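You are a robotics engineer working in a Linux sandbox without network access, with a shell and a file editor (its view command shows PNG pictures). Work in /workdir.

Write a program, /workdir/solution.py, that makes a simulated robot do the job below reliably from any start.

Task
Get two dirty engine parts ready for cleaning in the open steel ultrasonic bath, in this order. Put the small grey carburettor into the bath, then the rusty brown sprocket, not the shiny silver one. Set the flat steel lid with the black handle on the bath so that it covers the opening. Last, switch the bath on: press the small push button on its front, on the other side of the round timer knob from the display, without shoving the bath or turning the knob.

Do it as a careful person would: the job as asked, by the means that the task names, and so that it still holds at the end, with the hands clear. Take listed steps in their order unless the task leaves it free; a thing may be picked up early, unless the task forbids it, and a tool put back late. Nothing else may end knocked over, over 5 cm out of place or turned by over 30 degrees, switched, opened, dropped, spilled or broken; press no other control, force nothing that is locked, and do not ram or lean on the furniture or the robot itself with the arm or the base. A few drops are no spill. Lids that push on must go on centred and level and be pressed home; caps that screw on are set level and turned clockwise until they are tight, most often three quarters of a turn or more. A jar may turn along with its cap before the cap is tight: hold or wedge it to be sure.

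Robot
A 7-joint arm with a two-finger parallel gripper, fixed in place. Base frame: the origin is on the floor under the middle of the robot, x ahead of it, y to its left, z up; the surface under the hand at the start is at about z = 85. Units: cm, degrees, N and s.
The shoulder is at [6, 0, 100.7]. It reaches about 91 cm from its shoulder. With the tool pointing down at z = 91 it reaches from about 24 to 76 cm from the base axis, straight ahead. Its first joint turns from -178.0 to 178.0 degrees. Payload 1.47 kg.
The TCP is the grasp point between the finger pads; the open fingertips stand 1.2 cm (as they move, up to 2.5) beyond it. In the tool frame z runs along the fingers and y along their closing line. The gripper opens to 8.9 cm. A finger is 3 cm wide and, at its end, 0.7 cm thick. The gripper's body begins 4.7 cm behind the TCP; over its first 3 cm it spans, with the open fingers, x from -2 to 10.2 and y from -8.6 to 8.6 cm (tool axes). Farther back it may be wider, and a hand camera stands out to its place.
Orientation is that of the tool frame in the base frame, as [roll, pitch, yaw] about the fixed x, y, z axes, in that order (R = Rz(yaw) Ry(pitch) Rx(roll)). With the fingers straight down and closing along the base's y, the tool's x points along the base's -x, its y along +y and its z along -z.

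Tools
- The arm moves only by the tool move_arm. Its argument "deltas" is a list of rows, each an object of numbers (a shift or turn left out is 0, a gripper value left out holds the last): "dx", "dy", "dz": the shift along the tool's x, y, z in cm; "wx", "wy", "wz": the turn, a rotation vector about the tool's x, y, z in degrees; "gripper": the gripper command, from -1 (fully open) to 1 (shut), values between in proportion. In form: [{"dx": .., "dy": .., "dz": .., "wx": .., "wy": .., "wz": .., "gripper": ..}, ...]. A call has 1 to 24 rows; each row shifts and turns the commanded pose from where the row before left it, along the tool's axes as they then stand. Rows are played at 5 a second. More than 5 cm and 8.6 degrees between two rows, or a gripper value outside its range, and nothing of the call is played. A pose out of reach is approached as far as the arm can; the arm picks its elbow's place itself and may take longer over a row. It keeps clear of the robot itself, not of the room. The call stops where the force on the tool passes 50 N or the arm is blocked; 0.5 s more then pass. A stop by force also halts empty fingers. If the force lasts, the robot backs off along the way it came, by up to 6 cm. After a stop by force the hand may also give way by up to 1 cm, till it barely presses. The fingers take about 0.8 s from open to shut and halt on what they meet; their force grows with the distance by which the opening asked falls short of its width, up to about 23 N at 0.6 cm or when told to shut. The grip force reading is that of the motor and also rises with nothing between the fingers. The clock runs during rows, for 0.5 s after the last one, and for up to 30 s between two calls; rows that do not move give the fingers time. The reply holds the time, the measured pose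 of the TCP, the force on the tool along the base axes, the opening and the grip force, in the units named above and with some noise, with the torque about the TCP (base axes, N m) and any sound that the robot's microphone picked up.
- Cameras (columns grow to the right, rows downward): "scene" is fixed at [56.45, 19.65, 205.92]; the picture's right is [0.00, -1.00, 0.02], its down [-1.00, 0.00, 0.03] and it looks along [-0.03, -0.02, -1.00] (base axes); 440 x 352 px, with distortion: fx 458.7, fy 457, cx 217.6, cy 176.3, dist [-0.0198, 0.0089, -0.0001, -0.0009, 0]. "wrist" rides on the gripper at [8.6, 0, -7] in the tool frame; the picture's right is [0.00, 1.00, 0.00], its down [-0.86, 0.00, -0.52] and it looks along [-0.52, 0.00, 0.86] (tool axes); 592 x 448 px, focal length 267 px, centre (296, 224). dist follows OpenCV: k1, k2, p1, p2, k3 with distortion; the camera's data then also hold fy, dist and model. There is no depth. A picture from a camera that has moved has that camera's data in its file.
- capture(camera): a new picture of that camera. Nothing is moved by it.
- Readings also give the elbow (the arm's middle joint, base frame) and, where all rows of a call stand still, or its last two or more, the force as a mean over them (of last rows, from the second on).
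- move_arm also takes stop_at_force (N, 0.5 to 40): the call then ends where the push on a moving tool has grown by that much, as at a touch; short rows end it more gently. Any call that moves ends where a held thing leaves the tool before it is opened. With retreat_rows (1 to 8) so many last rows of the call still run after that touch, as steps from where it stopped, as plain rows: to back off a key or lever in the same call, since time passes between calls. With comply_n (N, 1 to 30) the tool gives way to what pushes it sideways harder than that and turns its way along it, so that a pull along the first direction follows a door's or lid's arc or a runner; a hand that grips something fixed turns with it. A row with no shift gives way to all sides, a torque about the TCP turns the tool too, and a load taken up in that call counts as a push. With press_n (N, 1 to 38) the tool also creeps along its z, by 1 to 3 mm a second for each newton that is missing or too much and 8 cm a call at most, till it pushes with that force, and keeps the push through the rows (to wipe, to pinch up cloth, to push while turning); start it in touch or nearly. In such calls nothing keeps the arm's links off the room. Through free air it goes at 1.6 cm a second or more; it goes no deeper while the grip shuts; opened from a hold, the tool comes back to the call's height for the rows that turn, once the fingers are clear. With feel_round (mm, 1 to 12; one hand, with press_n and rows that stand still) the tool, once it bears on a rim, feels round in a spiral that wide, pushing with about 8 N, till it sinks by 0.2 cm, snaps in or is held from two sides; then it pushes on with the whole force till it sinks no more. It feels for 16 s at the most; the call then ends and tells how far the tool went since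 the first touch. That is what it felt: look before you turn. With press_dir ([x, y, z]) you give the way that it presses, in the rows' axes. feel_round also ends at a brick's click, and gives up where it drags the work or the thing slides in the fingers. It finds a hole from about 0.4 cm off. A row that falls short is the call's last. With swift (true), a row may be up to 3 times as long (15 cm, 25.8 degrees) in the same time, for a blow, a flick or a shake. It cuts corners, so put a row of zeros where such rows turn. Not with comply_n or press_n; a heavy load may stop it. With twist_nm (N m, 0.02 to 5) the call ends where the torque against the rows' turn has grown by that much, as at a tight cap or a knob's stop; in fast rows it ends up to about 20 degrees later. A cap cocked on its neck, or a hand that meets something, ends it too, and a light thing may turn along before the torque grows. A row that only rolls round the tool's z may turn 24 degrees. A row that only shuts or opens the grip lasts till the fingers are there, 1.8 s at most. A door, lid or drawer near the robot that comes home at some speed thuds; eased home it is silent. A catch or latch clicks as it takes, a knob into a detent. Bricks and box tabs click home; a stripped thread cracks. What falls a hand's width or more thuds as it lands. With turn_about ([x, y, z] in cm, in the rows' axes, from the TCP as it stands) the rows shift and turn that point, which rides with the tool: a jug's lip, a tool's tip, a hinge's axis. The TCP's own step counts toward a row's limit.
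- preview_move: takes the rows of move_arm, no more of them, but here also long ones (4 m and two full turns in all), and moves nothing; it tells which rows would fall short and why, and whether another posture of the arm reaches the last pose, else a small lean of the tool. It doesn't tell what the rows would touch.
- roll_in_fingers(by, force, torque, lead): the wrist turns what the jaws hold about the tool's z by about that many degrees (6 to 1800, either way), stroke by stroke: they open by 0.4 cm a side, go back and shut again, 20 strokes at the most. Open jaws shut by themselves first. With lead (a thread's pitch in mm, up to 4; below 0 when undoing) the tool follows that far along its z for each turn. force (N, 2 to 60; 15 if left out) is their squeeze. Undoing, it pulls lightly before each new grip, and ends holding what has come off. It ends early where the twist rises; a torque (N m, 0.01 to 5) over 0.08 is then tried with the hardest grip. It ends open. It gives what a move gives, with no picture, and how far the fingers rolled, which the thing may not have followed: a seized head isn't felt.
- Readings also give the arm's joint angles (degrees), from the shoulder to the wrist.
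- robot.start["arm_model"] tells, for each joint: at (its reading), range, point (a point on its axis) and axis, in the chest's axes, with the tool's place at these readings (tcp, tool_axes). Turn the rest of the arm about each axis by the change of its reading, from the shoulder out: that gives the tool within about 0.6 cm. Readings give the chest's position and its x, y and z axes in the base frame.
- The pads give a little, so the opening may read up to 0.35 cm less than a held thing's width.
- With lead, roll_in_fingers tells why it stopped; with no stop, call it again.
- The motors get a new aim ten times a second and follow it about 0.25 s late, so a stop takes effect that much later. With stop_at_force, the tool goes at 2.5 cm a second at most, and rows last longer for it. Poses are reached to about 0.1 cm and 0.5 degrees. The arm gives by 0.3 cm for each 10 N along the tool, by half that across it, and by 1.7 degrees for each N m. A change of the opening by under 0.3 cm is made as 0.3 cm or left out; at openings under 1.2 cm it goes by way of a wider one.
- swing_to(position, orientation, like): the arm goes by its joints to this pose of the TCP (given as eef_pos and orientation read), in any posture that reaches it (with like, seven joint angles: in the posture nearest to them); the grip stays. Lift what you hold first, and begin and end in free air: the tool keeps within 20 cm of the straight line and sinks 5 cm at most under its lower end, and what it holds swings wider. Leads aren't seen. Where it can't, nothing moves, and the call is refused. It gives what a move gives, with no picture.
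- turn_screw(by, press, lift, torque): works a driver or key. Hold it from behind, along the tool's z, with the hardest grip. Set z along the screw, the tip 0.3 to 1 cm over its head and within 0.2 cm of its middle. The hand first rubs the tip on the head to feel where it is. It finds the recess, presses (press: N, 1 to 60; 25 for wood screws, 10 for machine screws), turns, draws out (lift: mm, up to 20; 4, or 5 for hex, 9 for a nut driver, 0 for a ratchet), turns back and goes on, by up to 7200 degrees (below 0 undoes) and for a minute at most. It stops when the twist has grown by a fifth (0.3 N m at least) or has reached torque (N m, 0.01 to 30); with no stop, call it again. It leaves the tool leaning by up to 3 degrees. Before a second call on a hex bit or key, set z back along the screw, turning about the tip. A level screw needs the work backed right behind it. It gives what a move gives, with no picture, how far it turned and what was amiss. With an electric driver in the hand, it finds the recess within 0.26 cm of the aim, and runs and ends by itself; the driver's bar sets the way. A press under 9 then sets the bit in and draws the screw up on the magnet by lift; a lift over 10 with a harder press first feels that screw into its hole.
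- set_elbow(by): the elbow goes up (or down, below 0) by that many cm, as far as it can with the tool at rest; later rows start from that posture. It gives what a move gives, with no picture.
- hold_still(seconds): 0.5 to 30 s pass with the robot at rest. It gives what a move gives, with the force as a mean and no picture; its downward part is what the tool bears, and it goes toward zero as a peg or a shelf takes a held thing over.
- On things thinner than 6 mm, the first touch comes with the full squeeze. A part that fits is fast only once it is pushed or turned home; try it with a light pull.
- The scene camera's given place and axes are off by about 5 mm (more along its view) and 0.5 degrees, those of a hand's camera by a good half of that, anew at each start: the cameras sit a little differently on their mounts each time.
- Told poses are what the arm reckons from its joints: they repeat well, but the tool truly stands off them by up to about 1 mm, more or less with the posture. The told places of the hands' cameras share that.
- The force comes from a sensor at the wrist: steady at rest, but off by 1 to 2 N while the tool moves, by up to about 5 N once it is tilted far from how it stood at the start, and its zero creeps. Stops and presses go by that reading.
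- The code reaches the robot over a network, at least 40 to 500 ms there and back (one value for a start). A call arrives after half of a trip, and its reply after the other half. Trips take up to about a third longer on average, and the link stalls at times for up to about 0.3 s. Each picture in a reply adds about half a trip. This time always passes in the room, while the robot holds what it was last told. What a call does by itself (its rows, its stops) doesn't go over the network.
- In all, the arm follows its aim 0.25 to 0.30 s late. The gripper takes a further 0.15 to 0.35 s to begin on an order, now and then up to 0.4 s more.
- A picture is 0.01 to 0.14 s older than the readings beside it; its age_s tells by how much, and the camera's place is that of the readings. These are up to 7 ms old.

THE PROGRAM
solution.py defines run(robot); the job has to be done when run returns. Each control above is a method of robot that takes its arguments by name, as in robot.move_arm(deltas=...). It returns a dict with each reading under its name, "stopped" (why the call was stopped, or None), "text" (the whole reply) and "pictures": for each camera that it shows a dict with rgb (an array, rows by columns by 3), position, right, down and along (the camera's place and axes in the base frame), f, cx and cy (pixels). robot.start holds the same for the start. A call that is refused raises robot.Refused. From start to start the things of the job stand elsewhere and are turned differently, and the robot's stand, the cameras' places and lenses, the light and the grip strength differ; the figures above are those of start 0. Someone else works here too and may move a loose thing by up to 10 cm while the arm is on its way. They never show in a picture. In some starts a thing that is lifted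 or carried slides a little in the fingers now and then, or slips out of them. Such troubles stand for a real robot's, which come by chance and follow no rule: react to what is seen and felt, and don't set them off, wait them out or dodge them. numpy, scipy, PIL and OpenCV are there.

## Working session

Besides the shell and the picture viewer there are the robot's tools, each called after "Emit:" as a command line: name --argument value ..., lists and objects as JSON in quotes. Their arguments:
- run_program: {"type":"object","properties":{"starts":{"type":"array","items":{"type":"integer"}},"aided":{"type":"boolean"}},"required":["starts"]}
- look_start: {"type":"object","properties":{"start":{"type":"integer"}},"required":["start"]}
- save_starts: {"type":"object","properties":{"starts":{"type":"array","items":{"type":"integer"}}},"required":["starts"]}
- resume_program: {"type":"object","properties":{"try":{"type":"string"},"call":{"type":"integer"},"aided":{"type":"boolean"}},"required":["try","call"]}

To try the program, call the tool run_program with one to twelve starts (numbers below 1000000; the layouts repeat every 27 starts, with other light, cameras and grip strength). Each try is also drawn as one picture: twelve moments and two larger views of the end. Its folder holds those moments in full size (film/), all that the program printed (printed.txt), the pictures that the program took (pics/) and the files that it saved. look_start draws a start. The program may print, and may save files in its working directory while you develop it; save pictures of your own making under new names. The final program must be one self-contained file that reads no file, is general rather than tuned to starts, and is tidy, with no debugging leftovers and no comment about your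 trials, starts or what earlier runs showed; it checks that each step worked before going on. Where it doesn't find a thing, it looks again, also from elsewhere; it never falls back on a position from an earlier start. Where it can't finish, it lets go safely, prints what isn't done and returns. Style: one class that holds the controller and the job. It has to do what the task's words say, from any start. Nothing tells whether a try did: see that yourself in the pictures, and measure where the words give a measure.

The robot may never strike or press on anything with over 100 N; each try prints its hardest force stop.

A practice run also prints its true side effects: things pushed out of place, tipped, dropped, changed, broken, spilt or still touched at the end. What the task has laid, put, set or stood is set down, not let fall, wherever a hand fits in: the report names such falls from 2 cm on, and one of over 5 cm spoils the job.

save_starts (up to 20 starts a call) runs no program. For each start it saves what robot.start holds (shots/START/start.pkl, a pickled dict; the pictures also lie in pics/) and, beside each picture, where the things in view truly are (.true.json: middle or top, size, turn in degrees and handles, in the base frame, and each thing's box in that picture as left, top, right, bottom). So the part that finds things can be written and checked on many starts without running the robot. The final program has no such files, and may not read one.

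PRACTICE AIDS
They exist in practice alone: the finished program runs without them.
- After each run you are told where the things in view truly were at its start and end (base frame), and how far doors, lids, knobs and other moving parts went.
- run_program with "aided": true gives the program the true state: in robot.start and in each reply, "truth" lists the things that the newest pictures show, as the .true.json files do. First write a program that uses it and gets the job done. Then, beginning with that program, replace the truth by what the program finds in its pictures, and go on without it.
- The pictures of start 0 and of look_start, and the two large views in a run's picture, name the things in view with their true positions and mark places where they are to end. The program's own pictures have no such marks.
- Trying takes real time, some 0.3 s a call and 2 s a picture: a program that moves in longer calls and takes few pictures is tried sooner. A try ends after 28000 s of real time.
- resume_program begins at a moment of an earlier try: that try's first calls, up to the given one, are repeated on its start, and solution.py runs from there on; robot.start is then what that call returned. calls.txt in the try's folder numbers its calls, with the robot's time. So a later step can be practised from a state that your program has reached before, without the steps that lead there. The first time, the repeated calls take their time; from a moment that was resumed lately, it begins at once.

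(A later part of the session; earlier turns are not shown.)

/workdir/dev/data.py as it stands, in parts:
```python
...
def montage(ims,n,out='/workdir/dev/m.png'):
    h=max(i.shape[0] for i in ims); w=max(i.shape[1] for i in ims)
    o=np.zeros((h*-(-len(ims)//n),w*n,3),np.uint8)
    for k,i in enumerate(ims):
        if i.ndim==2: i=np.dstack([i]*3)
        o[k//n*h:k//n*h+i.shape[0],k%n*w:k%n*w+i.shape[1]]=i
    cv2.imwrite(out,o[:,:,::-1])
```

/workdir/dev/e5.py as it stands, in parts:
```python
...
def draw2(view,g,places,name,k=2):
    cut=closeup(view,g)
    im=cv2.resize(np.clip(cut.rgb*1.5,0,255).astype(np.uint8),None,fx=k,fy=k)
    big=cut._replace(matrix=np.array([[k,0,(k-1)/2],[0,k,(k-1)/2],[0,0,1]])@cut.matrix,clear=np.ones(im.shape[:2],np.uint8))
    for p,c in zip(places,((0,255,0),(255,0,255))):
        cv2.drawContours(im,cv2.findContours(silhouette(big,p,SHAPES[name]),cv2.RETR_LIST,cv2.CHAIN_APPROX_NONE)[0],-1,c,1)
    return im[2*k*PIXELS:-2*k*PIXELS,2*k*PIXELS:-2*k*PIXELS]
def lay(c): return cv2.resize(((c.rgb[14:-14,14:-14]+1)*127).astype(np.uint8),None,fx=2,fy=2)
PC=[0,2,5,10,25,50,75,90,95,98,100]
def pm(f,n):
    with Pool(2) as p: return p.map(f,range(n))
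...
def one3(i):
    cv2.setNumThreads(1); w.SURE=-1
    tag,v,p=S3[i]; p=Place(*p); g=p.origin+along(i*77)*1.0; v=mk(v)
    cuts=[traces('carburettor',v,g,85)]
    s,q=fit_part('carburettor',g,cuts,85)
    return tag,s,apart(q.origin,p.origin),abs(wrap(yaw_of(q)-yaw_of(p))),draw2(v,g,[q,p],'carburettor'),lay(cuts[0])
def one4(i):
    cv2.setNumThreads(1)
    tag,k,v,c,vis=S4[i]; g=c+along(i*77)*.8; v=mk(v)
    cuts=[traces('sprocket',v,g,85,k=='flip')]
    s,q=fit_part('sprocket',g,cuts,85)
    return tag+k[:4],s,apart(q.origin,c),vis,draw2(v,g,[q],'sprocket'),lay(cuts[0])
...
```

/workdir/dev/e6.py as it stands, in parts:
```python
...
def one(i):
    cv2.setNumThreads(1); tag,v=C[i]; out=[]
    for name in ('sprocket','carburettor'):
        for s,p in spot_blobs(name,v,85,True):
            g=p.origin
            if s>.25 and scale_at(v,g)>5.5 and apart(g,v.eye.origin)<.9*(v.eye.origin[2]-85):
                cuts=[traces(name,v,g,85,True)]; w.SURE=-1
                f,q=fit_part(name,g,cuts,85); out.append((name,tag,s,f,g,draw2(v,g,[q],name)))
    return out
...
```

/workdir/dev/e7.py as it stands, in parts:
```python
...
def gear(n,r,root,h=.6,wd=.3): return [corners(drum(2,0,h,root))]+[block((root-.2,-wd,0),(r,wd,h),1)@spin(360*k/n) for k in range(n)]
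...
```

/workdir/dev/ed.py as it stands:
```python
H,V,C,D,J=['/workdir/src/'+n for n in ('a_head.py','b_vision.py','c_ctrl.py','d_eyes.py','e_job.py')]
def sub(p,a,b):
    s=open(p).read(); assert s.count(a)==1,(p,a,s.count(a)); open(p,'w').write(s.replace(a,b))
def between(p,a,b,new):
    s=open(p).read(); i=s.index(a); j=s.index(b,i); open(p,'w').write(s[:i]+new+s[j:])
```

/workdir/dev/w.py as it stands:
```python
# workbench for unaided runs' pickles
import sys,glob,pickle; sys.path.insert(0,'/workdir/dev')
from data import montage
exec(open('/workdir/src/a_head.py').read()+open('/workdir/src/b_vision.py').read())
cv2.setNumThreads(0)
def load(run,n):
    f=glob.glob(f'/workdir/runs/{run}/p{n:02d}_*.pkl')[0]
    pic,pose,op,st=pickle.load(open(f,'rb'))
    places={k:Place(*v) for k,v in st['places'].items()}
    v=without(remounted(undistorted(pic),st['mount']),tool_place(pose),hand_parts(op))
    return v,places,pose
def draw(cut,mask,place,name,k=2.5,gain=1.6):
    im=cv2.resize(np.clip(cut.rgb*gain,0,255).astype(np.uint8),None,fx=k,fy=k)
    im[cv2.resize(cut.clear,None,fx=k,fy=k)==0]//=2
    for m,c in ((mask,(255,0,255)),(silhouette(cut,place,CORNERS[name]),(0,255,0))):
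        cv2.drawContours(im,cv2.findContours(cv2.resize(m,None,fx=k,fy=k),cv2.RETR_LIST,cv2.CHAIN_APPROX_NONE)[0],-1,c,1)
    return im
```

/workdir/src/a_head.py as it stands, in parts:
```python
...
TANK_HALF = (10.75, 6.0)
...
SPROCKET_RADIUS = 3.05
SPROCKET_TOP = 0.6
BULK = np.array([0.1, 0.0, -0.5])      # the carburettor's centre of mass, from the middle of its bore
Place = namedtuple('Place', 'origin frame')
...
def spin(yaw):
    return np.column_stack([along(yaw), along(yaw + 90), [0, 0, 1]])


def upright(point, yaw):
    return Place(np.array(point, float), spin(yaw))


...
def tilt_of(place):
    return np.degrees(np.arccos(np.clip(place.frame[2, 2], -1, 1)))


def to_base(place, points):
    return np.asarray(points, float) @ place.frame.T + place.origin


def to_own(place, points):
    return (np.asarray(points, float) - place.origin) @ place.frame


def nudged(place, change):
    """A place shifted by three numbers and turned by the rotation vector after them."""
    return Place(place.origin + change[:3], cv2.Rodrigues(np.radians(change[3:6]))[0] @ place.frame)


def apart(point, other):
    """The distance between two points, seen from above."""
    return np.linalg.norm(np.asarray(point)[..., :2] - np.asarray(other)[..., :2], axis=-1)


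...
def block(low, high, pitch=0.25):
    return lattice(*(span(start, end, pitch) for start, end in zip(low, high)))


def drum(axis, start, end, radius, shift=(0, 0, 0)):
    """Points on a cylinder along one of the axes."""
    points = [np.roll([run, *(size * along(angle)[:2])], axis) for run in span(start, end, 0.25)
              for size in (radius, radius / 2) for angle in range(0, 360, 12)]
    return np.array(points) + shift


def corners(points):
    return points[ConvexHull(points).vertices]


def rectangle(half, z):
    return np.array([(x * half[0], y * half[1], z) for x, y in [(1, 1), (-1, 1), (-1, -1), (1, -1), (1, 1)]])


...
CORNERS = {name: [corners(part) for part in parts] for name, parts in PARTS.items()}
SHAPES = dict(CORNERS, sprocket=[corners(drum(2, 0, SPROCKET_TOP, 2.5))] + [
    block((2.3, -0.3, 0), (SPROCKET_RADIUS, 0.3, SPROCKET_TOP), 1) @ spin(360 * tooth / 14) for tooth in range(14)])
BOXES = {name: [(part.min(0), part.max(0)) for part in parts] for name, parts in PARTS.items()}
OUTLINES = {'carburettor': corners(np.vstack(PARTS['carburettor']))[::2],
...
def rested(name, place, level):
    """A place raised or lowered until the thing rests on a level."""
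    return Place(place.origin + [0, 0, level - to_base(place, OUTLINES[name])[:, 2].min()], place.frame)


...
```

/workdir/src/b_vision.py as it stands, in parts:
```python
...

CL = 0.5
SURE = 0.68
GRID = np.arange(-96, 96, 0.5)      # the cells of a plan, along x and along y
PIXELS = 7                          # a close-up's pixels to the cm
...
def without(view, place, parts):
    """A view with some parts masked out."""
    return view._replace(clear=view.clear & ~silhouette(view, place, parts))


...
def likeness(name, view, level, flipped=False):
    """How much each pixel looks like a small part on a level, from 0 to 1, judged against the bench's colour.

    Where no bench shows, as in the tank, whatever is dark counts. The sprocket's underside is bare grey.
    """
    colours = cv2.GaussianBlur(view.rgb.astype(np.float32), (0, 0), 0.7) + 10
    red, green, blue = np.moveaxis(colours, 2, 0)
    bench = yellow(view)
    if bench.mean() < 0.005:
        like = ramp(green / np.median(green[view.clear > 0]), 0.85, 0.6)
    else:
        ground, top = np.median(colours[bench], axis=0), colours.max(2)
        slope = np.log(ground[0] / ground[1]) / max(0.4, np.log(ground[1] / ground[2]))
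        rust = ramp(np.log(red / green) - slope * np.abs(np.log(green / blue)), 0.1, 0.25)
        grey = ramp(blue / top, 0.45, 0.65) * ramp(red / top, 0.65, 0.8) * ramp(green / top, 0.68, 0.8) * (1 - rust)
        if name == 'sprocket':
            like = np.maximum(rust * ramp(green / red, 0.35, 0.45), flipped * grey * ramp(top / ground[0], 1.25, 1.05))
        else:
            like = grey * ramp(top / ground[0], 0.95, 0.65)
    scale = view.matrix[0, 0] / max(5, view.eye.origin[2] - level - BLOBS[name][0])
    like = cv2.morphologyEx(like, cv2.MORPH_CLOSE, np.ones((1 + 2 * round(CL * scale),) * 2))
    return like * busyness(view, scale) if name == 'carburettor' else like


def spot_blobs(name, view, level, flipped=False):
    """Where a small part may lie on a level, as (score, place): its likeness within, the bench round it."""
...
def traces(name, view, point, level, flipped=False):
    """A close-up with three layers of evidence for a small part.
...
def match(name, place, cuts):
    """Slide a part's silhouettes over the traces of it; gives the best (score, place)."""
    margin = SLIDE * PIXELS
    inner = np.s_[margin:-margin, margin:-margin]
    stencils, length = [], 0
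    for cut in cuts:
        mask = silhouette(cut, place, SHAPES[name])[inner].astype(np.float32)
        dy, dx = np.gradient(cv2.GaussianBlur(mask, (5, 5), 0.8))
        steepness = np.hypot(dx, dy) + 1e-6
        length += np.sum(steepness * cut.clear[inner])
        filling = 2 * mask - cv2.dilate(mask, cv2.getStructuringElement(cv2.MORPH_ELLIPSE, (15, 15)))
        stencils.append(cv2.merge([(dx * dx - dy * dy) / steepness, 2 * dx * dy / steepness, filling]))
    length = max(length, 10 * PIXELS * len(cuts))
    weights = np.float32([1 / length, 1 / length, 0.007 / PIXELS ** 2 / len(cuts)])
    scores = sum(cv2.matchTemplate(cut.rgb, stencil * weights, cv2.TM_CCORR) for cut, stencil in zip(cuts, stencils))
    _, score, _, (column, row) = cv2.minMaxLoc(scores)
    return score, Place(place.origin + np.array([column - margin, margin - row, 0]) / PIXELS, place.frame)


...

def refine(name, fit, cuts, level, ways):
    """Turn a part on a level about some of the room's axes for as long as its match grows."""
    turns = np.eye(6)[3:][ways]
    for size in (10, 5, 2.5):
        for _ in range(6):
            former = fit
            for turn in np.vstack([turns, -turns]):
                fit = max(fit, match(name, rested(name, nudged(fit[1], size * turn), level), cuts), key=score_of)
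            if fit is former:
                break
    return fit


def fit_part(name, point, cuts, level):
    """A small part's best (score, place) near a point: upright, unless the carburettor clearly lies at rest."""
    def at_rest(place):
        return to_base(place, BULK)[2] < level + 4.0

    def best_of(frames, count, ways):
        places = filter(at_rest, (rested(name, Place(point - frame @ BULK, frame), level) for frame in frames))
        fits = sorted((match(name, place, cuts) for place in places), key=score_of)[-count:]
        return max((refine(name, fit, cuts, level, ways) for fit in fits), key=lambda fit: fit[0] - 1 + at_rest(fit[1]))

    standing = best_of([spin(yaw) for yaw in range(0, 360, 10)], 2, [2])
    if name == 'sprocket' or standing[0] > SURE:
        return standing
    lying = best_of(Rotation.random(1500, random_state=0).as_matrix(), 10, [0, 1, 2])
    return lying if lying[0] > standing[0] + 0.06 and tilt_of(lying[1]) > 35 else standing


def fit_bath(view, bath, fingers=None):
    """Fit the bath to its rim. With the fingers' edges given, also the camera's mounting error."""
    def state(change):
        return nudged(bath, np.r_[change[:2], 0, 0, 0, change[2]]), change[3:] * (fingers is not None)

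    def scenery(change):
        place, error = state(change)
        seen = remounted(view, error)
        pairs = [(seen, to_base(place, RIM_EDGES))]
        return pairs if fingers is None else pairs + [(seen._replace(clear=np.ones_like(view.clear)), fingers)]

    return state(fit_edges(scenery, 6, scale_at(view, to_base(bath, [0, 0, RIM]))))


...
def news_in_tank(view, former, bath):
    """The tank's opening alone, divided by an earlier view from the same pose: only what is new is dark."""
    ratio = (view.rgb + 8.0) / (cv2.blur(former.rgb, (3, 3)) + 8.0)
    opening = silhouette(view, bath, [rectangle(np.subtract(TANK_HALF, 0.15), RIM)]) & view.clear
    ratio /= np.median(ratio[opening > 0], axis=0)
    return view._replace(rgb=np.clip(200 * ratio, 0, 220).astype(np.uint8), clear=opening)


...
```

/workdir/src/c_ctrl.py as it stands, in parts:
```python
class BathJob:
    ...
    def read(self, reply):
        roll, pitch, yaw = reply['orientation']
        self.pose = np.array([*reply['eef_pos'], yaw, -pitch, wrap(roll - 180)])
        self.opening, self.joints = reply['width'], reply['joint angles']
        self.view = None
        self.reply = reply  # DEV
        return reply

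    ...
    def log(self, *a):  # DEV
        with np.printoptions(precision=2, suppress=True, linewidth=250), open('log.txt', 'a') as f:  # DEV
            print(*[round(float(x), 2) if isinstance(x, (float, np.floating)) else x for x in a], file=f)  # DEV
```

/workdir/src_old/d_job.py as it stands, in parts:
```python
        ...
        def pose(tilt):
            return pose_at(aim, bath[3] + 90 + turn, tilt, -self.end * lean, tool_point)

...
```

View /workdir/dev/m.png

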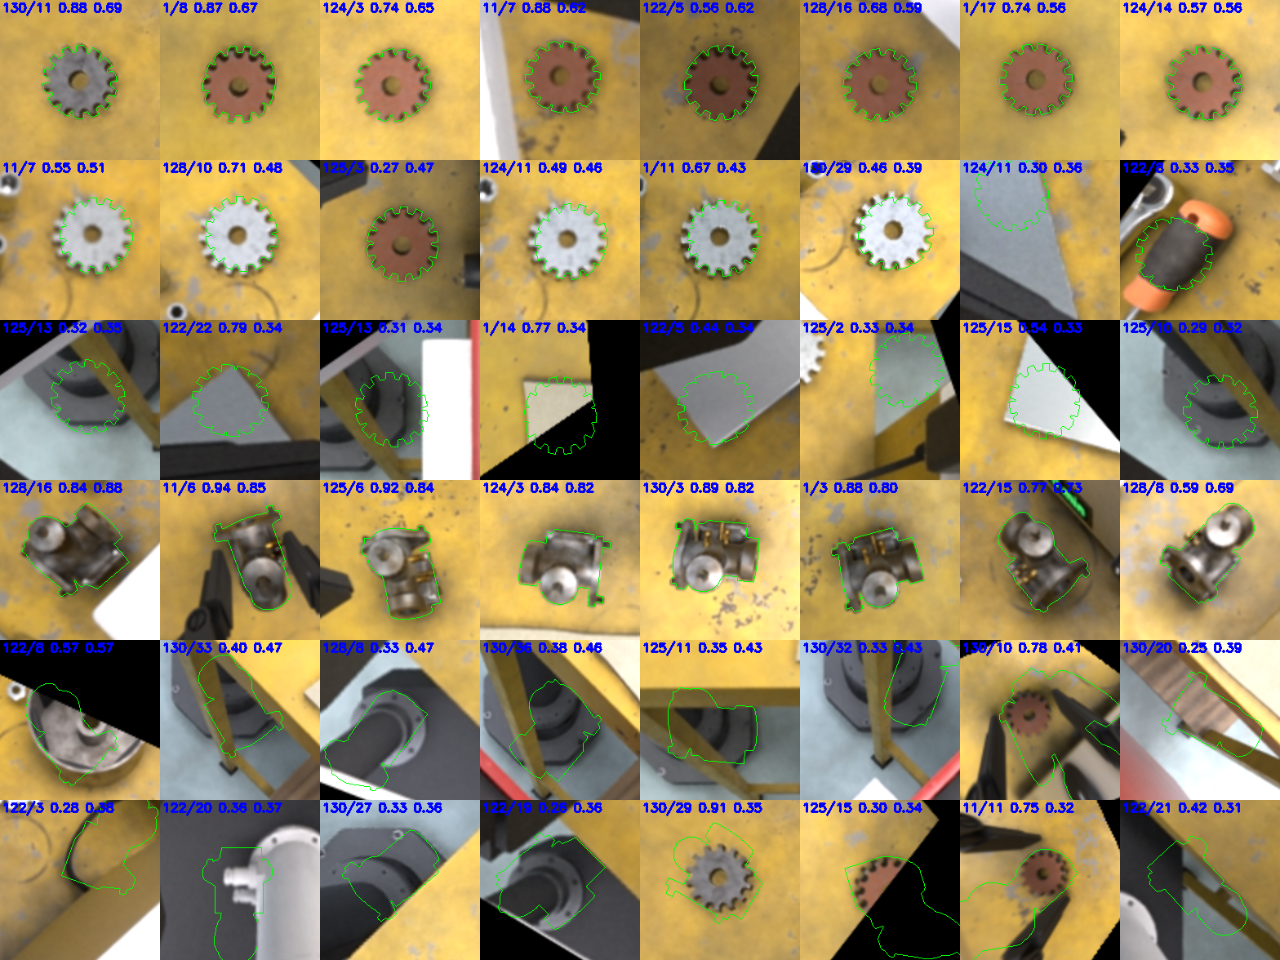

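```bash
cd /workdir/dev; python3 - <<'E'
from ed import *
sub(V,"""        filling = 2 * mask - cv2.dilate(mask, cv2.getStructuringElement(cv2.MORPH_ELLIPSE, (15, 15)))
""","""        halo = cv2.dilate(mask, cv2.getStructuringElement(cv2.MORPH_ELLIPSE, (15, 15)))
        filling = mask if name == 'carburettor' else 1.3 * mask - 0.65 * halo
""")
sub(V,"0.007 / PIXELS","0.0106 / PIXELS")
sub(V,"round(CL * scale)","round(0.5 * scale)")
sub(V,"CL = 0.5\nSURE = 0.68\n","SURE = 0.68                         # a match this good needs no other try\n")
between(H,"SHAPES = dict(","BOXES = {","SHAPES = {'carburettor': CORNERS['carburettor'], 'sprocket': gear(14, SPROCKET_RADIUS), 'silver sprocket': gear(15, 3.35)}\n")
sub(H,"def rectangle(half, z):",'''def gear(teeth, radius):
    """The convex parts of a sprocket."""
    tooth = block((radius - 0.75, -0.3, 0), (radius, 0.3, SPROCKET_TOP), 1)
    return [corners(drum(2, 0, SPROCKET_TOP, radius - 0.55))] + [tooth @ spin(360 * n / teeth) for n in range(teeth)]


def rectangle(half, z):''')
between(V,"def fit_part(","def fit_bath",'''def fit_sprocket(point, cuts, level):
    """The sprocket's best (score, place) near a point; the score is zero if the silver one's shape fits better."""
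    own, other = (max((match(name, upright([*point[:2], level], yaw), cuts) for yaw in range(0, 26, 3)), key=score_of)
                  for name in ('sprocket', 'silver sprocket'))
    return own[0] * (other[0] < own[0] + 0.08), own[1]


def fit_carburettor(point, cuts, level):
    """The carburettor's best (score, place) near a point: standing, unless it clearly lies at rest."""
    name = 'carburettor'

    def at_rest(place):
        return to_base(place, BULK)[2] < level + 4.0

    def refined(fit, turns):
        for size in (10, 5, 2.5):
            for _ in range(6):
                former = fit
                for turn in np.vstack([turns, -turns]):
                    fit = max(fit, match(name, rested(name, nudged(fit[1], size * turn), level), cuts), key=score_of)
                if fit is former:
                    break
        return fit

    def best_of(frames, count, turns):
        places = filter(at_rest, (rested(name, Place(point - frame @ BULK, frame), level) for frame in frames))
        fits = sorted((match(name, place, cuts) for place in places), key=score_of)[-count:]
        return max((refined(fit, turns) for fit in fits), key=lambda fit: fit[0] + at_rest(fit[1]))

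    standing = best_of([spin(yaw) for yaw in range(0, 360, 10)], 2, np.eye(6)[5:])
    if standing[0] > SURE:
        return standing
    lying = best_of(Rotation.random(1500, random_state=0).as_matrix(), 10, np.eye(6)[3:])
    return lying if lying[0] > standing[0] + 0.06 and tilt_of(lying[1]) > 35 else standing


FITS = {'carburettor': fit_carburettor, 'sprocket': fit_sprocket}


''')
between(V,"def refine(name","def fit_sprocket","")
E
sed -i "s/fit_part('carburettor',/fit_carburettor(/; s/fit_part('sprocket',/fit_sprocket(/; s/w.CL=.*/pass/" e5.py; sed -i "s/fit_part(name,/FITS[name](/" e6.py
cat > e8.py <<'E'
from e5 import *
import re
C=[]
for d in sorted(glob.glob('/workdir/runs/02[345]_*')+glob.glob('/workdir/runs/031_*')):
    run=d.split('/')[-1]; n=None; k=0
    for l in open(d+'/log.txt'):
        m=re.match(r'pic (\d+) (\S+)',l)
        if m: n=int(m[1])
        m=re.match(r'confirm (carburettor|sprocket) ([\d.]+)',l)
        if m: C.append((run,n,m[1],float(m[2])))
def one(i):
    cv2.setNumThreads(1); run,n,name,old=C[i]; v,pl,pose=load(run,n); v=without(v,pl['bath'],CORNERS['bath']); p=pl[name]
    cuts=[traces(name,v,p.origin,85)]
    s,q=match(name,p,cuts) if name=='carburettor' else fit_sprocket(p.origin,cuts,85)
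    return f'{run}/{n}',name,old,s,apart(q.origin,p.origin),pose[2],draw2(v,p.origin,[q,p],name),lay(cuts[0])
R=pm(one,len(C)); ims=[]
for name in FITS:
    X=sorted([r for r in R if r[1]==name],key=lambda r:r[3])
    print(name,np.percentile([r[3] for r in X],PC).round(2),np.percentile([r[4] for r in X],PC).round(2))
    for r in X[:8]: print(r[0],r[2],round(r[3],2),r[4].round(2),r[5].round())
    ims+=[r[6] for r in X[:8]]+[r[7] for r in X[:8]]
montage(ims,8)
E
python3 e8.py
```

```text
carburettor [-0.25 -0.23  0.59  0.7   0.73  0.77  0.84  0.89  0.9   0.92  0.94] [0.   0.   0.   0.   0.11 0.14 0.2  0.32 0.46 2.16 2.63]
031_start121/4 0.02 -0.25 1.52 98.0
031_start119/5 0.0 -0.25 2.63 98.0
024_start8/23 0.0 -0.24 2.38 98.0
023_start0/5 0.0 -0.22 2.18 97.0
031_start128/15 0.0 -0.15 1.74 93.0
024_start9/9 0.06 -0.08 2.12 98.0
023_start0/11 0.8 0.62 0.32 99.0
031_start124/4 0.87 0.64 0.0 98.0
sprocket [-0.04 -0.02  0.44  0.57  0.65  0.66  0.68  0.7   0.71  0.72  0.72] [0.   0.   0.   0.   0.   0.14 0.2  0.2  0.66 2.41 2.83]
025_start1/15 0.0 -0.04 2.05 88.0
031_start123/10 0.0 -0.04 2.46 88.0
031_start127/9 0.0 0.06 2.83 93.0
031_start129/10 0.86 0.54 0.14 88.0
031_start129/9 0.89 0.56 0.2 93.0
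031_start130/10 0.85 0.56 0.14 88.0
031_start130/9 0.87 0.58 0.14 93.0
031_start125/22 0.87 0.58 0.14 96.0
```

View /workdir/dev/m.png

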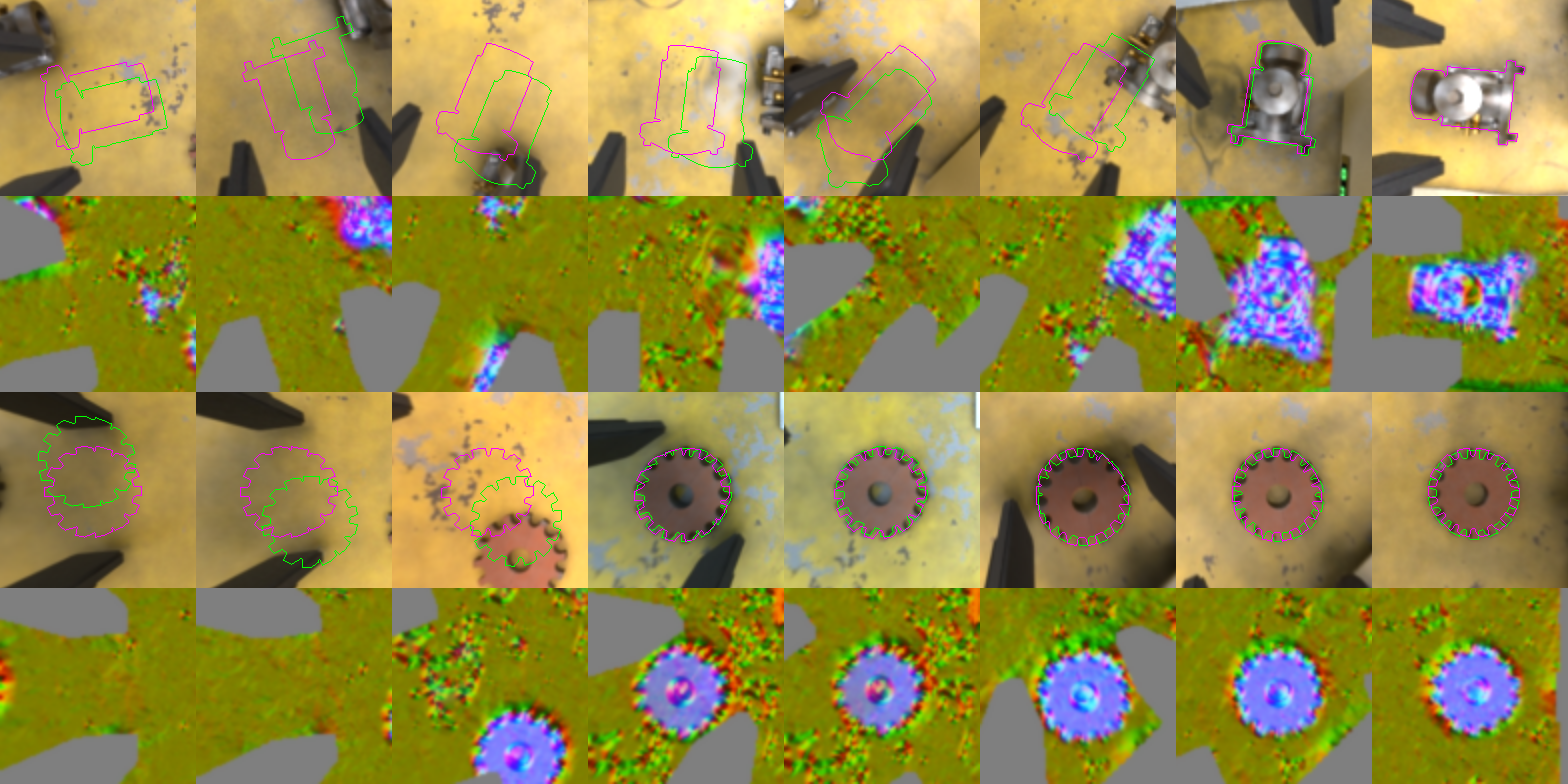

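```bash
cd /workdir/dev; cat > e9.py <<'E'
from e5 import *
import re
C=[]
for d in sorted(glob.glob('/workdir/runs/025_*')+glob.glob('/workdir/runs/031_*')):
    run=d.split('/')[-1]; n=None; lk=None; L=open(d+'/log.txt').read().split('\n')
    for i,l in enumerate(L):
        m=re.match(r'pic (\d+) (\S+)',l)
        if m: n=int(m[1])
        if l.startswith('FOUND bath'): lk=n
        m=re.match(r'tank (carburettor|sprocket) (.*)',l)
        if m and n!=lk and n<40: C.append((run,n,lk,m[1],m[2],L[i+1] if L[i+1].startswith('IN TANK') else ''))
def one(i):
    cv2.setNumThreads(1); run,n,lk,name,old,old2=C[i]; v,pl,pose=load(run,n); b=pl['bath']
    v=news_in_tank(v,load(run,lk)[0],b)
    f=[(s,p) for s,p in spot_blobs(name,v,91.) if np.all(np.abs(to_own(b,p.origin)[:2])<TANK_HALF)]
    if not f: return f'{run}/{n} {name} none | {old}',None,None,-1
    s,g=max(f,key=score_of); cuts=[traces(name,v,g.origin,91.)]; t,q=FITS[name](g.origin,cuts,91.)
    return f'{run}/{n} {name} spot {s:.2f} fit {t:.2f} {to_own(b,q.origin).round(1)} {tilt_of(q):.0f} | {old[:7]} {old2[8:].split("]",1)[-1]}',draw2(v._replace(rgb=v.rgb*.66),g.origin,[q],name),lay(cuts[0]),t
R=pm(one,len(C))
for r in R: print(r[0])
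X=sorted([r for r in R if r[1] is not None],key=lambda r:r[3])
X=X[:8]+[r for r in X if 'carb' in r[0]][:8]
montage([r[1] for r in X[:8]]+[r[2] for r in X[:8]]+[r[1] for r in X[8:]]+[r[2] for r in X[8:]],8)
E
python3 e9.py
```

```text
025_start1/6 carburettor none | []
025_start1/11 carburettor spot 0.24 fit 0.46 [-6.9 -1.   9.8] 0 | [(0.4,   [-6.89 -1.21  9.85] 0.0
025_start1/16 sprocket none | []
025_start1/21 sprocket spot 0.45 fit 0.51 [2.3 2.8 6. ] 0 | [(0.49,  [2.19 3.   6.  ] 0.0
025_start10/6 carburettor spot 0.26 fit 0.41 [-7.1 -1.   9.8] 0 | [(0.41,  [-6.94 -1.    9.85] 0.0
025_start10/11 sprocket spot 0.45 fit 0.49 [2.3 1.5 6. ] 0 | [(0.5,   [2.18 1.59 6.  ] 0.0
025_start4/6 carburettor spot 0.27 fit 0.49 [ 6.8 -1.   9.8] 0 | [(0.41,  [ 6.9  -0.95  9.85] 0.0
025_start4/11 sprocket spot 0.46 fit 0.52 [-1.5  1.8  6. ] 0 | [(0.49,  [-1.54  1.67  6.  ] 0.0
025_start7/6 carburettor none | []
025_start7/11 carburettor spot 0.23 fit 0.53 [-6.8 -1.   9.8] 0 | [(0.45,  [-6.74 -0.94  9.85] 0.0
025_start7/16 sprocket spot 0.45 fit 0.58 [2.3 1.5 6. ] 0 | [(0.49,  [2.25 1.45 6.  ] 0.0
025_start8/6 carburettor spot 0.28 fit 0.57 [-6.6 -1.2  9.8] 0 | [(0.45,  [-6.57 -1.04  9.85] 0.0
025_start8/11 sprocket spot 0.46 fit 0.54 [1.6 1.6 6. ] 0 | [(0.49,  [1.38 1.66 6.  ] 0.0
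025_start9/6 carburettor spot 0.20 fit 0.48 [-7.  -0.8  9.8] 0 | [(0.43,  [-7.   -0.99  9.85] 0.0
025_start9/11 sprocket spot 0.45 fit 0.56 [2.5 1.5 6. ] 0 | [(0.49,  [2.53 1.36 6.  ] 0.0
031_start119/6 carburettor none | []
031_start119/11 carburettor none | []
031_start119/15 carburettor none | []
031_start119/19 carburettor none | []
031_start119/23 carburettor none | []
031_start119/27 carburettor none | []
031_start120/6 carburettor spot 0.19 fit 0.34 [-8.1 -0.9  9.8] 0 | [(0.31,  [-7.88 -1.1   9.85] 0.0
031_start120/11 sprocket spot 0.45 fit 0.54 [2.3 1.6 6. ] 0 | [(0.5,   [2.39 1.62 6.  ] 0.0
031_start121/5 carburettor none | []
031_start121/11 carburettor none | []
031_start121/16 carburettor spot 0.26 fit 0.50 [-6.1 -0.9  9.8] 0 | [(0.47,  [-6.23 -0.91  9.85] 0.0
031_start121/21 sprocket spot 0.45 fit 0.54 [1.5 1.7 6. ] 0 | [(0.5,   [1.55 1.71 6.  ] 0.0
031_start122/22 carburettor none | []
031_start123/6 carburettor spot 0.21 fit 0.35 [-8.  -1.   9.8] 0 | [(0.42,  [-7.83 -1.34  9.85] 0.0
031_start123/11 sprocket none | []
031_start123/16 sprocket spot 0.45 fit 0.47 [1.5 3.5 6. ] 0 | [(0.48,  [1.53 3.17 6.  ] 0.0
031_start124/6 carburettor spot 0.26 fit 0.46 [-6.8 -0.9  9.8] 0 | [(0.45,  [-6.73 -0.92  9.85] 0.0
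031_start124/11 sprocket none | []
031_start124/16 sprocket spot 0.44 fit 0.50 [-1.4  3.3  6. ] 0 | [(0.47,  [-1.29  3.57  6.  ] 0.0
031_start125/20 carburettor spot 0.18 fit 0.35 [-8.1 -1.1  9.8] 0 | [(0.36,  [-7.93 -1.08  9.85] 0.0
031_start125/24 sprocket spot 0.45 fit 0.52 [1.4 1.5 6. ] 0 | [(0.49,  [1.45 1.59 6.  ] 0.0
031_start126/6 carburettor spot 0.27 fit 0.53 [ 6.6 -0.7  9.8] 0 | [(0.43,  [ 6.67 -0.68  9.85] 0.0
031_start126/11 sprocket spot 0.45 fit 0.54 [-2.3  1.5  6. ] 0 | [(0.5,   [-2.22  1.54  6.  ] 0.0
031_start127/7 carburettor spot 0.23 fit 0.47 [-6.5 -1.2  9.8] 0 | [(0.45,  [-6.57 -1.09  9.85] 0.0
031_start127/10 sprocket none | []
031_start127/15 sprocket spot 0.45 fit 0.59 [1.7 1.7 6. ] 0 | [(0.49,  [1.73 1.56 6.  ] 0.0
031_start128/10 carburettor none | []
031_start128/16 carburettor none | []
031_start128/22 carburettor spot 0.23 fit 0.50 [-6.8 -0.8  9.8] 0 | [(0.43,  [-6.77 -0.75  9.85] 0.0
031_start128/27 sprocket spot 0.45 fit 0.51 [1.7 1.8 6. ] 0 | [(0.49,  [1.71 1.56 6.  ] 0.0
031_start129/6 carburettor spot 0.26 fit 0.52 [-6.3 -1.1  9.8] 0 | [(0.47,  [-6.36 -1.    9.85] 0.0
031_start129/11 sprocket spot 0.45 fit 0.50 [1.7 1.7 6. ] 0 | [(0.49,  [1.76 1.52 6.  ] 0.0
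031_start130/6 carburettor spot 0.18 fit 0.27 [-7.8 -0.9  9.8] 0 | [(0.38,  [-7.76 -0.94  9.85] 0.0
031_start130/11 sprocket none | []
031_start130/29 sprocket none | []
```

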